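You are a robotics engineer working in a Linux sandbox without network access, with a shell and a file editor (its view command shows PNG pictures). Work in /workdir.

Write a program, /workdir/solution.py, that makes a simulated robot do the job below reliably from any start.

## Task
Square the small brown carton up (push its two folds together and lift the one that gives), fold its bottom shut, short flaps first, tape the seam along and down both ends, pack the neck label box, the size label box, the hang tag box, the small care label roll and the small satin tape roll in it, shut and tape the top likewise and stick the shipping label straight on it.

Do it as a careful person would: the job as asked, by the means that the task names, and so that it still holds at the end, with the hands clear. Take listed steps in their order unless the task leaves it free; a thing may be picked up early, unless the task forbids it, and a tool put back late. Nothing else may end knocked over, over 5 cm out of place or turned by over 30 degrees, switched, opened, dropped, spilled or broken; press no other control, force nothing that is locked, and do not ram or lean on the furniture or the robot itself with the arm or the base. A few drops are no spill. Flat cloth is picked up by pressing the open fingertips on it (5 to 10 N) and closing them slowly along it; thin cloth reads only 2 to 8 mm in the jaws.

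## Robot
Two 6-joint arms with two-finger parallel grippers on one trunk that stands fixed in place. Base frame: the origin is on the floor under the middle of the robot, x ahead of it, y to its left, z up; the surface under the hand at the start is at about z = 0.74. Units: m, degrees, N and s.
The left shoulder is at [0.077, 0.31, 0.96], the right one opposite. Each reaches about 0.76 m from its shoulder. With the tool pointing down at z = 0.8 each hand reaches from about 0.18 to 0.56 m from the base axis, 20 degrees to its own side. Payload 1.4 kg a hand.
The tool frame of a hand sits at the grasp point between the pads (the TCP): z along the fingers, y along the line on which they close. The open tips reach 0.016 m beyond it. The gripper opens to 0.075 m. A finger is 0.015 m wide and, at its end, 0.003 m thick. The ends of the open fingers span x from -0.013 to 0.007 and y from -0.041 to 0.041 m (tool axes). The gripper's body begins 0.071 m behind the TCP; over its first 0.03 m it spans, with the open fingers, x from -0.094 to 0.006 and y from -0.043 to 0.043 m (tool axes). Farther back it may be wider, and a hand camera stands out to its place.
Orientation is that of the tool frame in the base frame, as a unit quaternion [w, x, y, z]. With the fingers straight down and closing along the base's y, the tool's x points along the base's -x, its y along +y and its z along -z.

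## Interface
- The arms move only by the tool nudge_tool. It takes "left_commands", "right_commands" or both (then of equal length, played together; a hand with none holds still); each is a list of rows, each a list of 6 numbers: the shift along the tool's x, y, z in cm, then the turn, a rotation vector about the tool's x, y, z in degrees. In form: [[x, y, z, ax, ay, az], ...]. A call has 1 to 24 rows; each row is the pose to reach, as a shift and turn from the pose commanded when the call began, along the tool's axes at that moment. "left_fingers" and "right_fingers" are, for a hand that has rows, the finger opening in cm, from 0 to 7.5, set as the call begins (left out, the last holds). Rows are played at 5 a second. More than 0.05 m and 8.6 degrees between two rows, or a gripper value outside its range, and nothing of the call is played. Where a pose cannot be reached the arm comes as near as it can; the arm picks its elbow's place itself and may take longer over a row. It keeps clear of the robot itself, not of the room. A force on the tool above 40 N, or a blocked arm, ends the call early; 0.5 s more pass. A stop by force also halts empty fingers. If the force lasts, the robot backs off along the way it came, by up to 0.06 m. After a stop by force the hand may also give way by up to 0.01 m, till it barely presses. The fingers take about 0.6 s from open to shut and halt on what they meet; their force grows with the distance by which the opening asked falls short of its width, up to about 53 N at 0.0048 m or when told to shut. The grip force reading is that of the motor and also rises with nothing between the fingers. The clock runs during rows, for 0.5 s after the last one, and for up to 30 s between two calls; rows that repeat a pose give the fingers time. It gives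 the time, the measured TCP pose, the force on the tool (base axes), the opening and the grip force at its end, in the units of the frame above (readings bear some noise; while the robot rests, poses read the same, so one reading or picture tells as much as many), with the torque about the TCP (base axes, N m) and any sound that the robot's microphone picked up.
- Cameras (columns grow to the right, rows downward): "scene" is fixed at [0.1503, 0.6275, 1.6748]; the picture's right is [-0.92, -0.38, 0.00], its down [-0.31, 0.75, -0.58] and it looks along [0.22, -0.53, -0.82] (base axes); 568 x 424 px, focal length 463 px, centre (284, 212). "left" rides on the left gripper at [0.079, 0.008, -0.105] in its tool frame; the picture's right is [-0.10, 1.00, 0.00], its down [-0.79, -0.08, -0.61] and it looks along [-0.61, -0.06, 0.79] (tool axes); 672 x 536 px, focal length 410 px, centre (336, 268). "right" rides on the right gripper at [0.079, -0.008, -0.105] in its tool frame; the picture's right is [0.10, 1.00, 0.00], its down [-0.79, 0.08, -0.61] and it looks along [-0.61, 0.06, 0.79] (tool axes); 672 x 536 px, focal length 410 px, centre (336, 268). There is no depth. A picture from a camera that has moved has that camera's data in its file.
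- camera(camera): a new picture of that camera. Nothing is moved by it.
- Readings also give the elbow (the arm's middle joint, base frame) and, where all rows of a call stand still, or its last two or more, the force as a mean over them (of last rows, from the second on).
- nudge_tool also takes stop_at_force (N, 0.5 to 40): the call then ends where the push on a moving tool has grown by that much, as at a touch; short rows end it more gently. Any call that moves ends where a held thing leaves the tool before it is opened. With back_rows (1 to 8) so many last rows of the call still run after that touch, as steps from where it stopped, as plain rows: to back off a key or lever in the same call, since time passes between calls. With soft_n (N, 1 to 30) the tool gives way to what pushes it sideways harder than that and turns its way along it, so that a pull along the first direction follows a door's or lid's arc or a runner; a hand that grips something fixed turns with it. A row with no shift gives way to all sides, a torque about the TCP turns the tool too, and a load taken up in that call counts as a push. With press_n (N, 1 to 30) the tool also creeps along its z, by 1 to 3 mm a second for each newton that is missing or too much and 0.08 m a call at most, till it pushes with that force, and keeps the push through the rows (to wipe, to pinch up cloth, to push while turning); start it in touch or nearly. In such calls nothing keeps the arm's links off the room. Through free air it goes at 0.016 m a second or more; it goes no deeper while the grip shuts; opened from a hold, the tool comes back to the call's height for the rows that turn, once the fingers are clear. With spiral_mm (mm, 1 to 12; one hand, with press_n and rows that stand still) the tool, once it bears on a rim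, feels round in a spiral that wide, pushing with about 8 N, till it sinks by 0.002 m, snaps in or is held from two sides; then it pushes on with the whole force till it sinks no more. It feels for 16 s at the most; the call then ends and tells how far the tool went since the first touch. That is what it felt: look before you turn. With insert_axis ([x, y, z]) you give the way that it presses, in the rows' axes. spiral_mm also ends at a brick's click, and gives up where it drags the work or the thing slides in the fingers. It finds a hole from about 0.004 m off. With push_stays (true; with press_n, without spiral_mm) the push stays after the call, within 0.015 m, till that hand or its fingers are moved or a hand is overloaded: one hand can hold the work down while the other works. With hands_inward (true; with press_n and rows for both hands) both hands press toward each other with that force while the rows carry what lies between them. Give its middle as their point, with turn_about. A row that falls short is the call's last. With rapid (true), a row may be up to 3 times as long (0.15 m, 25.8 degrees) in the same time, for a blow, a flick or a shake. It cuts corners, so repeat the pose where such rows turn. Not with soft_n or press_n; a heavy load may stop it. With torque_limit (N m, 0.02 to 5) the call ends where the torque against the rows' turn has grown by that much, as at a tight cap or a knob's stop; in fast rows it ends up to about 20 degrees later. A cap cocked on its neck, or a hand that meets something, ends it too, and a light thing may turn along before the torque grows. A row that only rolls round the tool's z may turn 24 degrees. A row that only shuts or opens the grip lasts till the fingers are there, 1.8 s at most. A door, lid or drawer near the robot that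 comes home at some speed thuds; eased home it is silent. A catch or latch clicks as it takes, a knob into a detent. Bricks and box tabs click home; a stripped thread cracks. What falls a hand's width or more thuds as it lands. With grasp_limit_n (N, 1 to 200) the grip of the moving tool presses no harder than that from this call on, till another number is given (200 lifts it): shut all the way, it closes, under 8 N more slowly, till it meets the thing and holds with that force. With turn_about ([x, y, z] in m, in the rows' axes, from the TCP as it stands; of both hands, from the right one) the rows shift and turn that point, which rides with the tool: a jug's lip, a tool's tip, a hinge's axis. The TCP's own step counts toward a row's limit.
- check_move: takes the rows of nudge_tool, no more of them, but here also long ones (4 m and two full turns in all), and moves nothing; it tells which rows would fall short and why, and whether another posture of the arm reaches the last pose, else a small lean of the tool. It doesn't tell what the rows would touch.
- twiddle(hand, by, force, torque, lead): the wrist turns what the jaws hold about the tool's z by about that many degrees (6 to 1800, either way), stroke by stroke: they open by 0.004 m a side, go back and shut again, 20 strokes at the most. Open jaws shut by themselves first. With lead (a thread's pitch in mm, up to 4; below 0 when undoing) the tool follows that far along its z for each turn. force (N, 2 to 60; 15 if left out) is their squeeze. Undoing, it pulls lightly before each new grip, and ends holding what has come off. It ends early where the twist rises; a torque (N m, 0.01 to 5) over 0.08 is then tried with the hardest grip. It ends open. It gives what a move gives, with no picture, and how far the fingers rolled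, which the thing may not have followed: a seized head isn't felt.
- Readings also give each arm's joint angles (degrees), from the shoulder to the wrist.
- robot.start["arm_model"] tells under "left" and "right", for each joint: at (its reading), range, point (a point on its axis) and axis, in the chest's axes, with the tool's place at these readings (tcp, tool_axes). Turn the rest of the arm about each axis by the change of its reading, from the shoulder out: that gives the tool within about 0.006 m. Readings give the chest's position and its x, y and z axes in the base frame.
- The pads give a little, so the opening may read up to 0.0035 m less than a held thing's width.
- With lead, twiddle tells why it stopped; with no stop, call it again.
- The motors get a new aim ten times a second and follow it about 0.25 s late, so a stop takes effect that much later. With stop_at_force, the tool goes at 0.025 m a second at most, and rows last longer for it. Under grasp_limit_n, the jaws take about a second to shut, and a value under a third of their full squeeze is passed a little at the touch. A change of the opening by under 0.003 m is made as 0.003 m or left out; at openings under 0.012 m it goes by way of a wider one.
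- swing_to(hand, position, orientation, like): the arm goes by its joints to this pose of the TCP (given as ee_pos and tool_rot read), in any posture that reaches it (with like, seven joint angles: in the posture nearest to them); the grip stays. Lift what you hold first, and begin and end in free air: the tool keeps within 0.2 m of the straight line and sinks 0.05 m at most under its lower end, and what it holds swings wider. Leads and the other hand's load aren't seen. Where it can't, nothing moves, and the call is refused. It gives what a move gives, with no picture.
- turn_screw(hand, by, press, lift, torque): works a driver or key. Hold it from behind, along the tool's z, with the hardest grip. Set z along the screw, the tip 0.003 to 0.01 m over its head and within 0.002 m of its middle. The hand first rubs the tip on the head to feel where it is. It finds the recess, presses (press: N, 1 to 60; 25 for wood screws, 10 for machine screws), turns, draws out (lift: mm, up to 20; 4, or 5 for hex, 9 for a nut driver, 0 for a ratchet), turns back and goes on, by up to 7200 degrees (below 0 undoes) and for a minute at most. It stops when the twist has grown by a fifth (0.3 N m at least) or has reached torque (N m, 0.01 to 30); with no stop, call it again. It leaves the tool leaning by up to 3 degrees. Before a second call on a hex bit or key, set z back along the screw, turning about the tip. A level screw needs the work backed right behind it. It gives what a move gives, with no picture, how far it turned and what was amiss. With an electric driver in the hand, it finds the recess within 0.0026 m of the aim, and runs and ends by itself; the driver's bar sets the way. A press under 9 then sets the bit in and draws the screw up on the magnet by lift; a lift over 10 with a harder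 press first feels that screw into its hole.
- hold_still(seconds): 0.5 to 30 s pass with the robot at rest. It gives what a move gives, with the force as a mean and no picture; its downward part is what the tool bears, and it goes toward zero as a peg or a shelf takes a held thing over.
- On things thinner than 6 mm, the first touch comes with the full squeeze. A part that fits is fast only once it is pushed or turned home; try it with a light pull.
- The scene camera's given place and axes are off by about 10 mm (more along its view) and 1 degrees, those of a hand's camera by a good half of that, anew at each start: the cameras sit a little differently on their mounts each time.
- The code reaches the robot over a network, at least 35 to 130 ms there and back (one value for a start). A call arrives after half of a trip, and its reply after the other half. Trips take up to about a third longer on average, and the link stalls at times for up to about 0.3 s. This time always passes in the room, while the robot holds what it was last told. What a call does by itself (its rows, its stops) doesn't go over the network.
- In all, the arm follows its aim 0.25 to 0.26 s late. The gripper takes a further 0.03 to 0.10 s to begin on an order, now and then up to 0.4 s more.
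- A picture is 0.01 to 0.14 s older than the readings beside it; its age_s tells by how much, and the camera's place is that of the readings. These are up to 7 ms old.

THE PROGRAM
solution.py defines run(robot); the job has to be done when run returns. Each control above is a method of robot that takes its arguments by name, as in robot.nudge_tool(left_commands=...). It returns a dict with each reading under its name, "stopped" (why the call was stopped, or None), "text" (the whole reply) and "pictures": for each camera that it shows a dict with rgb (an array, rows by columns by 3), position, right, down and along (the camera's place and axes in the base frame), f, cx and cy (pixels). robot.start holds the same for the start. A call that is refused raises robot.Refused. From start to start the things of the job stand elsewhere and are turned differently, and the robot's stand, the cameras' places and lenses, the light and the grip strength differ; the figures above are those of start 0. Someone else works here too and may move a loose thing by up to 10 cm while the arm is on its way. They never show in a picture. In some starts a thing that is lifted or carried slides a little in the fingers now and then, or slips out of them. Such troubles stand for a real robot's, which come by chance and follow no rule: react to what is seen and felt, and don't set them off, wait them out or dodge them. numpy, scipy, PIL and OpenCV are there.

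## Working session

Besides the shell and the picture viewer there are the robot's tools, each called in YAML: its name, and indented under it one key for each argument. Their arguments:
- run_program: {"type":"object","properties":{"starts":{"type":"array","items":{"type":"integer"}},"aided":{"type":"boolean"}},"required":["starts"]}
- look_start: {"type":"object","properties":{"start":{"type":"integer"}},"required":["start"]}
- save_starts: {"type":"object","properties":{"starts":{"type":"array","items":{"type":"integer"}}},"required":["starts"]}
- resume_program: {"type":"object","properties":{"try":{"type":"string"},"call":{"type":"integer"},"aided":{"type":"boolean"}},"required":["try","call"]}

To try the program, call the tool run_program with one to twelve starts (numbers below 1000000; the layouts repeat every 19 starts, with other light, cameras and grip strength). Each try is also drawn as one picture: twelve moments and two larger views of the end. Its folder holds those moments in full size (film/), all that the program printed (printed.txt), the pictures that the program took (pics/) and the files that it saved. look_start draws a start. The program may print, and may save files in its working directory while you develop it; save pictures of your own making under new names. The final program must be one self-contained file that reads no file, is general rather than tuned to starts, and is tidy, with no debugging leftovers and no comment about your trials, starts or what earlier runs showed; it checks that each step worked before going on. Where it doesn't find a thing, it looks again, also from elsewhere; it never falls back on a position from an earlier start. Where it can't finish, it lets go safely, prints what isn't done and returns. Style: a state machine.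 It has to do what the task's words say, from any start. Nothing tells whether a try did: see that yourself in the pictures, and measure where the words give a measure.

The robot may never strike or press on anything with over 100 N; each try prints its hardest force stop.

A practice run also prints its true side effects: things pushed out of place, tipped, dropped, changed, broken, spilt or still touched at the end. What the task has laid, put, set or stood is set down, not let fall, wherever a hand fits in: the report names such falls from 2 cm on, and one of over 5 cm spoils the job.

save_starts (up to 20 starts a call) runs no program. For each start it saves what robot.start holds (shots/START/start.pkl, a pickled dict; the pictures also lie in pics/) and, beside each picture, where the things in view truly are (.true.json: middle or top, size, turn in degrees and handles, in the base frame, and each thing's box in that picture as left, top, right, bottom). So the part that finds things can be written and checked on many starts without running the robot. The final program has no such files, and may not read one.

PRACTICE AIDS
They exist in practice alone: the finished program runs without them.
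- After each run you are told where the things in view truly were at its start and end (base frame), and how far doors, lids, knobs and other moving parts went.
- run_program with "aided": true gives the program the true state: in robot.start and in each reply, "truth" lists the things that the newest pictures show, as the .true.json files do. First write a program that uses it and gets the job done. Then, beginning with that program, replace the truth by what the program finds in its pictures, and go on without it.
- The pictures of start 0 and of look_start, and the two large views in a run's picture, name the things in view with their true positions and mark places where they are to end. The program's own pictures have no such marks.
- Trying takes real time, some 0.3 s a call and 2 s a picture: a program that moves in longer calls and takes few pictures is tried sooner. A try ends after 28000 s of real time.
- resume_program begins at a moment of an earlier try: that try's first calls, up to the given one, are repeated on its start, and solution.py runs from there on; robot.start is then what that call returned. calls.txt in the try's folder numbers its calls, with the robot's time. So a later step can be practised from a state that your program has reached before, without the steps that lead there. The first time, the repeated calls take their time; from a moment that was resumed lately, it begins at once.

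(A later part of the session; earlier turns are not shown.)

```bash
cd /workdir && wc -l src/*.py && ls runs | tail -20
```

```text
   178 src/a_geometry.py
   207 src/b_arm.py
   155 src/c_planning.py
   136 src/d_rig.py
   249 src/e_models.py
   159 src/f_vision.py
   247 src/g_fitting.py
   229 src/h_eyes.py
   294 src/i_handling.py
   271 src/j_layout.py
   554 src/k_job.py
  2679 total
074_start1
075_start0
076_start1
076_start10
076_start12
076_start14
076_start15
076_start17
076_start18
076_start2
077_start1
077_start12
077_start13
077_start17
077_start2
077_start4
077_start6
077_start8
078_start6
079_start6
```

```bash
cd /workdir && cat src/k_job.py
```

```text
# ------------------------------------------------------------------------------------------------ the job

def require(condition, trouble):
    if not condition:
        raise Setback(trouble)


def near(thing, other, distance, angle):
    return math.dist(thing.place[:2], other.place[:2]) < distance and abs(wrap(thing.yaw - other.yaw)) < angle


class Job:
    """The state machine. A state is a method that does one step and returns the next state."""
    SETBACKS, VISITS = 5, 30
    STEPS = ('carton squared up', 'bottom shut and taped', 'goods packed', 'top shut and taped', 'label stuck on',
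             'tape gun put back')

    def __init__(self, robot):
        self.rig, self.scene = Rig(robot), Scene()
        self.eyes, self.layout = Eyes(self.rig, self.scene), None
        self.arms = self.left, self.right = self.rig.arms
        self.state, self.done = self.survey, set()
        self.setbacks, self.visits = collections.Counter(), collections.Counter()
        self.unpacked, self.gun_home, self.taken_at = [good.name for good in GOODS], None, {}

    def run(self):
        while self.state:
            self.step()
        missing = [step for step in self.STEPS if step not in self.done]
        print('Not done: ' + '; '.join(missing) if missing else 'The job is done.')

    def step(self):
        name = self.state.__name__
        key = name, len(self.done), len(self.unpacked)
        self.visits[key] += 1
        try:
            require(self.visits[key] <= self.VISITS, 'no headway')
            self.state = self.state()
        except Setback as setback:
            print(f'{name}: {setback}')
            self.setbacks[key] += 1
            self.let_go()
            self.state = self.after_setback(name) if self.setbacks[key] <= self.SETBACKS else self.after_failure(name)

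    def after_setback(self, name):
        """Most states look first and can simply be tried again; the others go by way of one that does."""
        detours = {self.review_tube: ('square_up', 'stand_up'), self.review_station: ('bring_to_station',),
                   self.review_flaps: ('fold_short_flaps', 'fold_far_flap', 'fold_near_flap', 'tape', 'check_tape'),
                   self.review_turn: ('turn_over', 'pack'), self.check_label: ('stick_label',)}
        return next((review for review, names in detours.items() if name in names), self.state)

    def after_failure(self, name):
        if name == 'withdraw':
            return None
        return self.return_gun if self.gun_home and name != 'return_gun' else self.withdraw

    @property
    def carton(self):
        return self.scene['carton']

    @property
    def station(self):
        return self.layout.bottom if self.carton.stance == 'inverted' else self.layout.top

    # Moves that several states use.

    def play(self, *motions, **options):
        self.rig.play(*motions, **options)

    def move(self, goals, grip=None, past=(), rest=0):
        self.rig.travel(goals, self.scene.boxes(*past), grip, rest=rest)

    def lift(self, *arms, height=0.04):
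        """Takes the push off and draws the hands up, and back if they cannot go straight up."""
        def way_out(arm):
            T = arm.goal
            ends = [shifted(raised(T, height * up), -T[:3, 2] * height * (1 - up)) for up in (1, 0.5, 0)]
            return next((end for end in ends if arm.room(end) > 2), ends[-1])

        self.play(*(arm.to(way_out(arm), push=[ZERO]) for arm in arms))

    def take(self, arm, T, width, held, load=None, limit=200):
        """Goes down from the hover, grips, lifts and makes sure that the thing has come along."""
        self.play(arm.to(raised(T, 0.025), T))
        self.play(arm.stay(5, grip=0.0), grasp_limit_n=limit)
        require(abs(arm.width - width) < 0.007, 'the fingers did not close on the thing')
        arm.held, arm.load, self.taken_at[arm] = held, load, T
        self.play(arm.to(raised(T, 0.05)))
        require(abs(arm.width - width) < 0.007, 'the thing slipped out')

    def release(self, arm, opening):
        arm.load = None
        self.play(arm.stay(1))
        self.play(arm.stay(3, grip=min(opening, OPEN)), grasp_limit_n=200)
        arm.held = None

    def put(self, arm, T, past=()):
        """Sets what the hand holds down on the table."""
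        width = arm.width
        self.move({arm: raised(T, 0.05)}, past=past)
        require(abs(arm.width - width) < 0.007, 'the thing slipped out')
        self.play(arm.to(raised(T, 0.002), step=0.012))
        self.release(arm, width + 0.024)
        self.lift(arm, height=0.055)

    def let_go(self):
        for arm in self.arms:
            with contextlib.suppress(Setback):
                if arm.held is not None and arm.width > 0.01:
                    self.put(arm, self.taken_at[arm])
            arm.held = arm.load = None
        with contextlib.suppress(Setback):
            self.play(*(arm.stay(3, [ZERO], min(OPEN, arm.width + 0.015)) for arm in self.arms), grasp_limit_n=200)
        for arm in self.arms:
            with contextlib.suppress(Setback):
                for _ in range(4):
                    self.lift(arm)
                    if box_gaps(*arm.balls(arm.aim), self.scene.boxes() or FIXTURES).min() > 0.005:
                        break

    def pick(self, grasp):
        """Takes a good after a last look at it, and gives its place."""
        arm, good = grasp.arm, grasp.good
        other, hover = self.rig.other(arm), raised(grasp.pose(grasp.aligned(good)), HOVER)
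        self.move({arm: hover, other: other.rest}, grasp.opening, rest=2)
        glimpsed = self.eyes.glance(good, arm)
        seen = glimpsed or self.eyes.look(good, [arm])
        require(near(seen, good, 0.03, 15), f'the {good.name} is not where it was')
        if not glimpsed:
            self.move({arm: hover}, grasp.opening)
        good = grasp.aligned(seen)
        T = grasp.pose(good)
        self.take(arm, T, good.size[1], good.balls(T), limit=15)
        return good

    def relocate(self, grasp, place):
        good = self.pick(grasp)
        self.put(grasp.arm, grasp.pose(place), [good])
        if not self.eyes.glance(self.scene.note(place), grasp.arm):
            self.eyes.look(place, [grasp.arm])

    # The states.

    def survey(self):
        for arm in self.arms:
            self.rig.synchronise(arm, 0.005)
        table = self.eyes.survey()
        self.layout = Layout(self.rig, self.scene, table)
        return self.clear_space

    def clear_space(self):
        """Moves the goods out of the room that the carton and the hands need."""
        packing = replace(self.layout.spit, stance='upright')
        stowage = Stowage(self.layout, self.unpacked, packing, self.layout.keep_out(self.carton))
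        for good in stowage.misplaced():
            if relocation := stowage.relocation(good):
                self.relocate(*relocation)
                return self.clear_space
            print(f'there is no better place for the {good.name} yet')
        return self.drag_blank

    def drag_blank(self):
        """Slides the flat carton to its station under the fingertips of both hands."""
        blank = self.eyes.look(self.carton, self.arms)
        if near(blank, self.layout.blank, 0.018, 6):
            return self.square_up
        route = [blank, *self.layout.route(blank)]
        ways = {arm: self.layout.dragging(arm, route) for arm in self.arms}
        self.move({arm: raised(way[0], 0.04) for arm, way in ways.items()}, 0.0)
        self.play(*(arm.to(way[0]) for arm, way in ways.items()))
        self.play(*(arm.stay(2, -4 * EZ) for arm in self.arms))
        strides = {arm: np.diff(np.array(way)[:, :3, 3], axis=0) for arm, way in ways.items()}
        self.scene.note(route[-1])
        self.play(*(arm.along(way[1:], [2.8 * d / max(np.linalg.norm(d), 0.004) - 4 * EZ for d in strides[arm]])
                    for arm, way in ways.items()))
        self.lift(*self.arms)
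        return self.drag_blank

    def square_up(self):
        """Pushes the two folds together and lifts the right one, well past square since the card springs back."""
        tube, left, right = self.carton, self.left, self.right
        inward = {arm: tube.toward(-EY * arm.side) for arm in self.arms}
        guides = {left: fence_pose, right: arc_pose}
        beside = {arm: shifted(guides[arm](tube, 2), -0.011 * inward[arm] - 0.001 * EZ) for arm in self.arms}
        self.move({arm: raised(T, 0.04) for arm, T in beside.items()}, 0.0)
        self.play(*(arm.to(T, step=0.012) for arm, T in beside.items()))
        self.play(*(arm.stay(2, -3.5 * EZ) for arm in self.arms))
        floor = {arm: np.clip(arm.lag[2], -0.004, 0.004) for arm in self.arms}

        def guided(arm, wall):
            return raised(guides[arm](tube, wall), floor[arm])

        def squeeze(arm, wall):
            return inward[arm] * np.interp(wall, (8, 14, 25, 50, 100), (21, 19, 8, 3, 2)) - EZ * (arm is left)

        self.play(*(arm.to(guided(arm, tube.wall), step=0.004, push=[2 * inward[arm]]) for arm in self.arms))
        self.play(*(arm.stay(8, squeeze(arm, tube.wall)) for arm in self.arms))
        stages = [tube.wall] + [wall for wall in (8, 14, 25, 50, OVERBEND) if wall > tube.wall + 1]
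        for start, end in zip(stages, stages[1:]):
            walls = steps(start, end, 1.5 if end < 15 else 3)
            self.play(*(arm.along([guided(arm, wall) for wall in walls], [squeeze(arm, wall) for wall in walls])
                        for arm in self.arms))
            require(abs(right.lag @ inward[right] - 0.005) < 0.028, 'the fold did not give')
        self.scene.note(replace(tube, wall=SPRUNG))
        self.rig.wait(1)
        self.play(right.along([guided(right, wall) for wall in steps(OVERBEND, 40, 4)], ZERO))
        self.play(*(arm.to(shifted(arm.goal, 0.04 * EZ - 0.05 * inward[arm]), push=[ZERO]) for arm in self.arms))
        return self.review_tube

    def review_tube(self):
        """Sees how far the tube has got: still flat, open, or standing."""
        lying = self.carton if self.carton.stance == 'lying' else replace(self.layout.blank, wall=SPRUNG)
        tube = self.eyes.look(self.carton, self.arms, [self.layout.stood, replace(lying, wall=8.0), lying], wall=12)
        if tube.stance != 'lying':
            return self.bring_to_station
        if tube.wall > 38:
            return self.stand_up
        if tube.wall < 6:
            self.scene.note(replace(tube, wall=2.0))
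            return self.drag_blank
        return self.square_up

    def stand_up(self):
        """Pinches the upper bottom flap and swings the tube up to stand on its top flaps."""
        right = self.right
        entry, swing = self.layout.righting(self.carton)
        self.move({self.left: self.left.rest, right: entry[0]}, 0.06)
        self.play(right.to(*entry[1:], step=0.02))
        self.play(right.along(padded(line(entry[-1], swing[0], 0.012), 6), grip=0.0))
        require(right.width > 0.001, 'the fingers missed the flap')
        self.scene.note(self.layout.stood)
        self.play(right.to(*swing[1:-1], step=0.018))
        self.play(right.to(swing[-1], step=0.01))
        self.play(right.stay(3, grip=0.04))
        self.play(right.to(shifted(swing[-1], EZ * 0.01 - swing[-1][:3, 2] * 0.04)))
        return self.review_tube

    def bring_to_station(self):
        """Carries the carton by its short flaps to where it is shut, and sets its corners square."""
        carton, station = self.carton, self.station
        if near(carton, station, 0.02, 6) and abs(carton.wall - 90) < 6:
            self.done.add('carton squared up')
            return self.park_gun
        lift, pull = (0.012, 2 * EZ) if carton.stance == 'upright' else (0.006, ZERO)
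        self.move({arm: pinch_pose(arm, carton, HOVER) for arm in self.arms}, 0.04)
        self.play(*(arm.to(pinch_pose(arm, carton)) for arm in self.arms))
        self.play(*(arm.stay(4, grip=0.0) for arm in self.arms))
        require(min(arm.width for arm in self.arms) > 0.001, 'the fingers missed a flap')
        self.play(*(arm.to(pinch_pose(arm, carton, lift), step=0.006, push=pull) for arm in self.arms))
        stops = [replace(station, wall=91.0)]
        if carton.wall < 80:
            stops.insert(0, sheared(self.layout.stood))
        for stop in stops:
            route = passing(self.carton, stop)
            self.scene.note(stop)
            self.play(*(arm.along([pinch_pose(arm, each, lift) for each in route]) for arm in self.arms))
            if stop is not stops[-1]:
                self.rig.wait(7)
        self.play(*(arm.to(pinch_pose(arm, self.carton), step=0.006, push=ZERO) for arm in self.arms))
        self.play(*(arm.stay(3, grip=0.04) for arm in self.arms))
        self.lift(*self.arms, height=HOVER)
        return self.review_station

    def review_station(self):
        self.eyes.look(self.carton, self.arms, wall=6)
        return self.bring_to_station

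    def swing_gun(self, place):
        """Turns the gun on the table by its handle."""
        right = self.right
        gun = self.eyes.look(self.scene['tape gun'], [right])
        self.gun_home = self.gun_home or gun
        if near(gun, place, 0.02, 8):
            return True
        self.move({right: raised(gun.frame @ TURNING_GRIP, 0.06)}, 0.05)
        start, end = gun.frame @ TURNING_GRIP, place.frame @ TURNING_GRIP
        self.play(right.to(start))
        self.play(right.stay(4, grip=0.0))
        require(abs(right.width - HANDLE) < 0.005, 'the fingers missed the handle')
        self.scene.note(place)
        self.play(right.to(raised(start, 0.02), raised(end, 0.02), end, step=0.012))
        self.play(right.stay(3, grip=0.05))
        self.lift(right, height=0.06)
        return False

    def park_gun(self):
        return self.fold_short_flaps if self.swing_gun(self.layout.parked) else self.park_gun

    def begin_fold(self, arm, fold):
        """Brings the slant of the fingers up to a flap from its outside; gives the flap's angle."""
        angle = min(getattr(self.carton, fold.flap), 40)
        T = fold.pose(self.carton, angle)
        outside = shifted(T, self.carton.toward(FLAPS[fold.flap] * 0.016))
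        self.move({arm: raised(outside, 0.018)}, 0.0)
        self.play(arm.to(outside, T, step=0.009, push=[ZERO]))
        return angle

    def press(self, arm, fold, *angles):
        for start, end in zip(angles, angles[1:]):
            if end > start:
                self.play(fold.press(arm, self.carton, start, end))
                shortfall = arm.lag @ self.carton.toward(fold.normal(end))
                require(-0.035 < shortfall < 0.008, f'the {fold.flap} flap did not fold')

    def fold_short_flaps(self):
        """Creases the right flap well past shut, then folds the left one and holds both down with one hand."""
        left, right = self.left, self.right
        self.move({left: left.rest})
        carton, past_shut = self.carton, 112 if self.carton.stance == 'inverted' else 105
        self.press(right, RIGHT_FOLD, self.begin_fold(right, RIGHT_FOLD), 60, past_shut)
        self.rig.wait(3)
        self.play(right.along([RIGHT_FOLD.pose(carton, angle) for angle in steps(past_shut, 40, 12)], [ZERO]))
        carton = self.eyes.look(replace(carton, right=64.0), [left], wall=3, right=8, far=5, near=3)
        require(carton.right > 50, 'the right flap sprang back')
        self.press(right, LEFT_FOLD, self.begin_fold(right, LEFT_FOLD), 60, 98)
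        self.play(right.to(BRIDGE.pose(carton, 100), step=0.01, push=BRIDGE.push(carton, 100)))
        self.scene.note(replace(carton, right=92.0, left=92.0))
        return self.fold_far_flap

    def fold_far_flap(self):
        """Folds the far flap over the short ones; the right hand leaves them and pins it."""
        left, right, carton = self.left, self.right, self.carton
        start = self.begin_fold(left, FAR_FOLD)
        self.press(left, FAR_FOLD, start, max(start, 25), 50)
        if right.push.any():
            T = raised(right.goal, 0.06)
            self.play(right.to(T, shifted(T, carton.toward((-0.02, -0.04, 0.05))), step=0.02, push=[ZERO]))
        self.press(left, FAR_FOLD, 50, 70, 93)
        self.scene.note(replace(carton, far=90.0, right=90.0, left=90.0))
        self.move({right: raised(pin_pose(carton), 0.025)}, 0.0)
        self.play(right.to(pin_pose(carton), step=0.008))
        self.play(right.stay(2, -8 * EZ))
        self.lift(left)
        return self.fold_near_flap

    def fold_near_flap(self):
        """Folds the near flap and keeps both shut with the left hand, across the seam."""
        left, right = self.left, self.right
        carton = self.eyes.look(self.carton, [left], far=8)
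        require(carton.far > SHUT, 'the far flap sprang up')
        self.press(left, NEAR_FOLD, self.begin_fold(left, NEAR_FOLD), 46, 90)
        self.play(left.stay(3, -13 * EZ), right.to(raised(right.goal, 0.04), push=[ZERO]))
        carton = self.eyes.look(carton.shut(), [right], near=8, far=8)
        require(min(carton.near, carton.far) > SHUT, 'the long flaps sprang up')
        self.scene.note(carton.shut())
        return self.tape

    def review_flaps(self):
        """Sees which flaps are still open after a setback."""
        carton = self.carton
        states = [replace(carton, near=near_angle, far=far_angle, right=short, left=short)
                  for near_angle, far_angle, short in ((0, 0, 0), (0, 0, 60), (0, 45, 85), (45, 45, 85), (90, 90, 90))]
        carton = self.eyes.look(carton, self.arms, states, near=12, far=12)
        if min(carton.near, carton.far) > SHUT:
            self.scene.note(carton.shut())
            return self.tape
        return self.fold_far_flap if carton.far > 25 else self.fold_short_flaps

    def tape(self):
        """Rolls one strip up the right end, along the seam and down the left end."""
        left, right, carton = self.left, self.right, self.carton
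        gun = self.eyes.look(self.scene['tape gun'], [right])
        T = gun.frame @ TAPING_GRIP
        self.move({right: raised(T, 0.06)}, 0.05)
        self.take(right, T, HANDLE, GUN_BALLS, GUN_LOAD)
        self.move({right: taping_pose(carton, *TAPE_START[0, :3])}, past=[gun])
        if not left.push.any():
            self.pin(self.layout.anchor(carton), [gun])
        self.catch_tape()
        for part in (TAPE_RISE[:3], TAPE_RISE[2:]):
            self.play(rolling(right, carton, part, 0.012))
        self.lift(left, height=0.02)
        self.pin(self.layout.anchor(carton), [gun])
        for part in (TAPE_FALL[:4], TAPE_FALL[3:8], TAPE_FALL[7:]):
            self.play(rolling(right, carton, part, 0.007))
        unbroken = 'snap' not in self.rig.sounds
        self.play(rolling(right, carton, TAPE_CUT, 0.007))
        self.lift(left, height=0.02)
        self.move({left: left.rest}, past=[gun])
        self.put(right, T, [gun])
        require(unbroken, 'the tape broke on the way')
        return self.check_tape

    def catch_tape(self):
        """Presses the roller on the right end and rolls it a little, harder each time, till the tape is heard."""
        way = TAPE_START
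        self.rig.sounds.clear()
        for harder in (1.0, 1.2, 1.4):
            catch = TAPE_CATCH * (1, 1, 1, harder, 1)
            self.play(rolling(self.right, self.carton, [*way, catch[0]], 0.012))
            self.play(rolling(self.right, self.carton, catch, 0.003))
            if 'rip' in self.rig.sounds:
                return
            way = [catch[-1], *TAPE_START[1:]]
        print('the tape was not heard to catch')

    def pin(self, T, past):
        self.move({self.left: raised(T, 0.02)}, 0.0, past)
        self.play(self.left.to(T, step=0.008))
        self.play(self.left.stay(2, ANCHOR_PUSH))

    def seam_taped(self, carton, arm):
        """Whether the half of the seam on the arm's side is taped; None if it cannot be seen."""
        ends = sorted((0, arm.side * LENGTH / 2))
        seam = lattice([block((-0.008, ends[0], LID), (0.008, ends[1], LID), carton.frame)], 0.008)
        return self.eyes.taped(seam, carton.toward(EX * 0.048), EZ, 0.08, arm)

    def end_taped(self, carton, arm):
        end = arm.side * (LENGTH / 2 + CARD)
        tail = lattice([block((-0.008, end, LID - 0.034), (0.008, end, LID - 0.014), carton.frame)], 0.005)
        return self.eyes.taped(tail, carton.toward(EX * 0.048), carton.toward(EY * arm.side), 0.04, arm)

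    def check_tape(self):
        carton = self.eyes.look(self.carton, self.arms)
        for arm, taped in itertools.product(self.arms, (self.seam_taped, self.end_taped)):
            require(taped(carton, arm) is not False, f'tape is missing toward the {arm.name} end')
        self.done.add('bottom shut and taped' if carton.stance == 'inverted' else 'top shut and taped')
        return self.turn_over if carton.stance == 'inverted' else self.stick_label

    def slide(self, station):
        """Slides and turns the shut carton between both hands."""
        carton = self.carton
        force = 2.5 if carton.stance == 'inverted' else 4.0
        route = passing(carton, station, turn=4.5)

        def squeeze(arm, each):
            return each.toward(unit(EX - EY)) * force * arm.side

        self.move({arm: cage_pose(arm, carton, 0.015, 0.04) for arm in self.arms}, 0.05)
        self.play(*(arm.to(cage_pose(arm, carton, 0.015), cage_pose(arm, carton), step=0.012) for arm in self.arms))
        self.play(*(arm.stay(2, squeeze(arm, carton)) for arm in self.arms))
        self.scene.note(station)
        self.play(*(arm.along([cage_pose(arm, each) for each in route], [squeeze(arm, each) for each in route])
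                    for arm in self.arms))
        self.play(*(arm.to(cage_pose(arm, station, 0.015), cage_pose(arm, station, 0.015, 0.04), push=[ZERO])
                    for arm in self.arms))
        return self.eyes.look(station, self.arms)

    def turn_over(self):
        """Lifts the carton between both hands, rolls it half a turn and sets it on its taped bottom."""
        carton = self.carton
        if not near(carton, self.layout.spit, 0.02, 8):
            self.slide(carton.placed(self.layout.spit.place))
            return self.turn_over

        def through(stages, **options):
            ways = {arm: [spit_pose(arm, carton, *stage) for stage in stages] for arm in self.arms}
            self.play(*(arm.along(way, **options) for arm, way in ways.items()))

        self.move({arm: spit_pose(arm, carton, SPIT_GRIP, 0, 0.02) for arm in self.arms}, 0.0)
        through([(SPIT_GRIP, 0, out) for out in steps(0.02, 0, 0.007)])
        self.play(*(arm.stay(3, carton.toward(-13 * EY * arm.side)) for arm in self.arms))
        through([(height, 0) for height in steps(SPIT_GRIP, SPIT_CLEAR, 0.012)])
        self.scene.note(carton.turned_over())
        through([(SPIT_CLEAR, roll) for roll in steps(0, SPIT_ROLL, 6.9)])
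        through([(height, SPIT_ROLL) for height in steps(SPIT_CLEAR, SPIT_DOWN, 0.01)])
        through([(SPIT_DOWN + 0.005, SPIT_ROLL - 5, out) for out in steps(0, 0.025, 0.01)], push=[ZERO])
        return self.review_turn

    def review_turn(self):
        """Sees where the carton stands, and by the tape on its top whether it is still bottom up."""
        carton = self.eyes.look(self.carton, self.arms)
        if len(self.unpacked) == len(GOODS):
            upright = carton.stance == 'upright'
            inverted = carton.turned_over() if upright else carton
            if all(self.seam_taped(inverted, arm) is upright for arm in self.arms):
                self.scene.note(carton.turned_over())
        return self.pack if self.carton.stance == 'upright' else self.turn_over

    def pack(self):
        """Packs the next good; one that stands awkwardly is first put down somewhere handier."""
        if not self.unpacked:
            self.done.add('goods packed')
            return self.bring_to_station
        left, carton, good = self.left, self.carton, self.scene[self.unpacked[0]]
        stowage = Stowage(self.layout, self.unpacked, carton)
        grade, grasp = stowage.fetching(good, self.scene.boxes(good))
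        if grade != stowage.DIRECT:
            relocation = stowage.relocation(good)
            require(relocation, f'the {good.name} is out of reach')
            self.relocate(*relocation)
            return self.pack
        good = self.pick(grasp)
        berthed = BERTHS[good.name].holding(good, carton)
        T, opening = grasp.pose(berthed), good.size[1] + 0.012
        way = threaded(left, shifted(T, carton.toward((0, 0.006, 0.006))), opening, left.held, carton)
        self.move({left: way[-1]}, past=[good])
        require(abs(left.width - good.size[1]) < 0.007, 'the thing slipped out')
        self.play(left.along(way[::-1] + [raised(T, 0.003), T]))
        require(np.linalg.norm(left.lag) < 0.02, f'the {good.name} did not go in')
        require(abs(left.width - good.size[1]) < 0.007, 'the thing slipped out')
        self.release(left, opening)
        del self.scene[self.unpacked.pop(0)]
        self.play(left.along(way))
        return self.review_turn

    def stick_label(self):
        """Peels the label off its feeder, lays its free end on the far flap, lets go and presses it down."""
        left, right, carton = self.left, self.right, self.carton
        station, hold = self.layout.labelling(carton)
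        if station is not carton:
            self.slide(station)
            return self.stick_label
        self.move({left: left.rest})
        label = self.eyes.look(self.scene['shipping label'], [right])
        (before, pinch, *way_off), (above, laid, *way_out) = hold.peeling(label), hold.laying(carton)
        self.move({right: before}, 0.03)
        self.play(right.to(pinch, step=0.01))
        self.play(right.stay(4, grip=0.0))
        self.play(right.to(*way_off, step=0.01))
        right.held = hold.balls()
        self.move({right: above, left: raised(dab_pose(carton, 0.06), 0.06)}, 0.0, [label])
        self.play(right.to(laid, step=0.01))
        self.dab(0.035)
        self.release(right, 0.015)
        self.play(right.to(*way_out, step=0.01))
        self.scene.note(stuck_label(carton))
        self.move({right: right.rest})
        for along, across in ((0, 0), (-0.036, 0.018), (-0.036, -0.018), (0.036, -0.018), (0.036, 0.018)):
            self.dab(along, across)
        self.lift(left)
        return self.check_label

    def dab(self, along, across=0.0):
        T = dab_pose(self.carton, along, across)
        self.play(self.left.to(raised(self.left.goal, 0.012), raised(T, 0.012), T, push=[ZERO]))
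        self.play(self.left.stay(2, -5 * EZ))

    def check_label(self):
        """The label is on the carton, or else still on its feeder."""
        meant = self.scene.note(stuck_label(self.eyes.look(self.carton, [self.left])))
        label = self.eyes.sight(meant, [self.left])
        if not label:
            label = self.eyes.sight(Label(*self.scene['label feeder'].place), [self.right])
            require(label, 'the label is neither on the carton nor on its feeder')
            return self.stick_label
        if near(label, meant, 0.03, 10):
            self.done.add('label stuck on')
        else:
            print('the label has stuck askew')
        return self.return_gun

    def return_gun(self):
        if not self.swing_gun(self.gun_home):
            return self.return_gun
        self.done.add('tape gun put back')
        return self.withdraw

    def withdraw(self):
        self.move({arm: arm.rest for arm in self.arms})


def run(robot):
    Job(robot).run()
```

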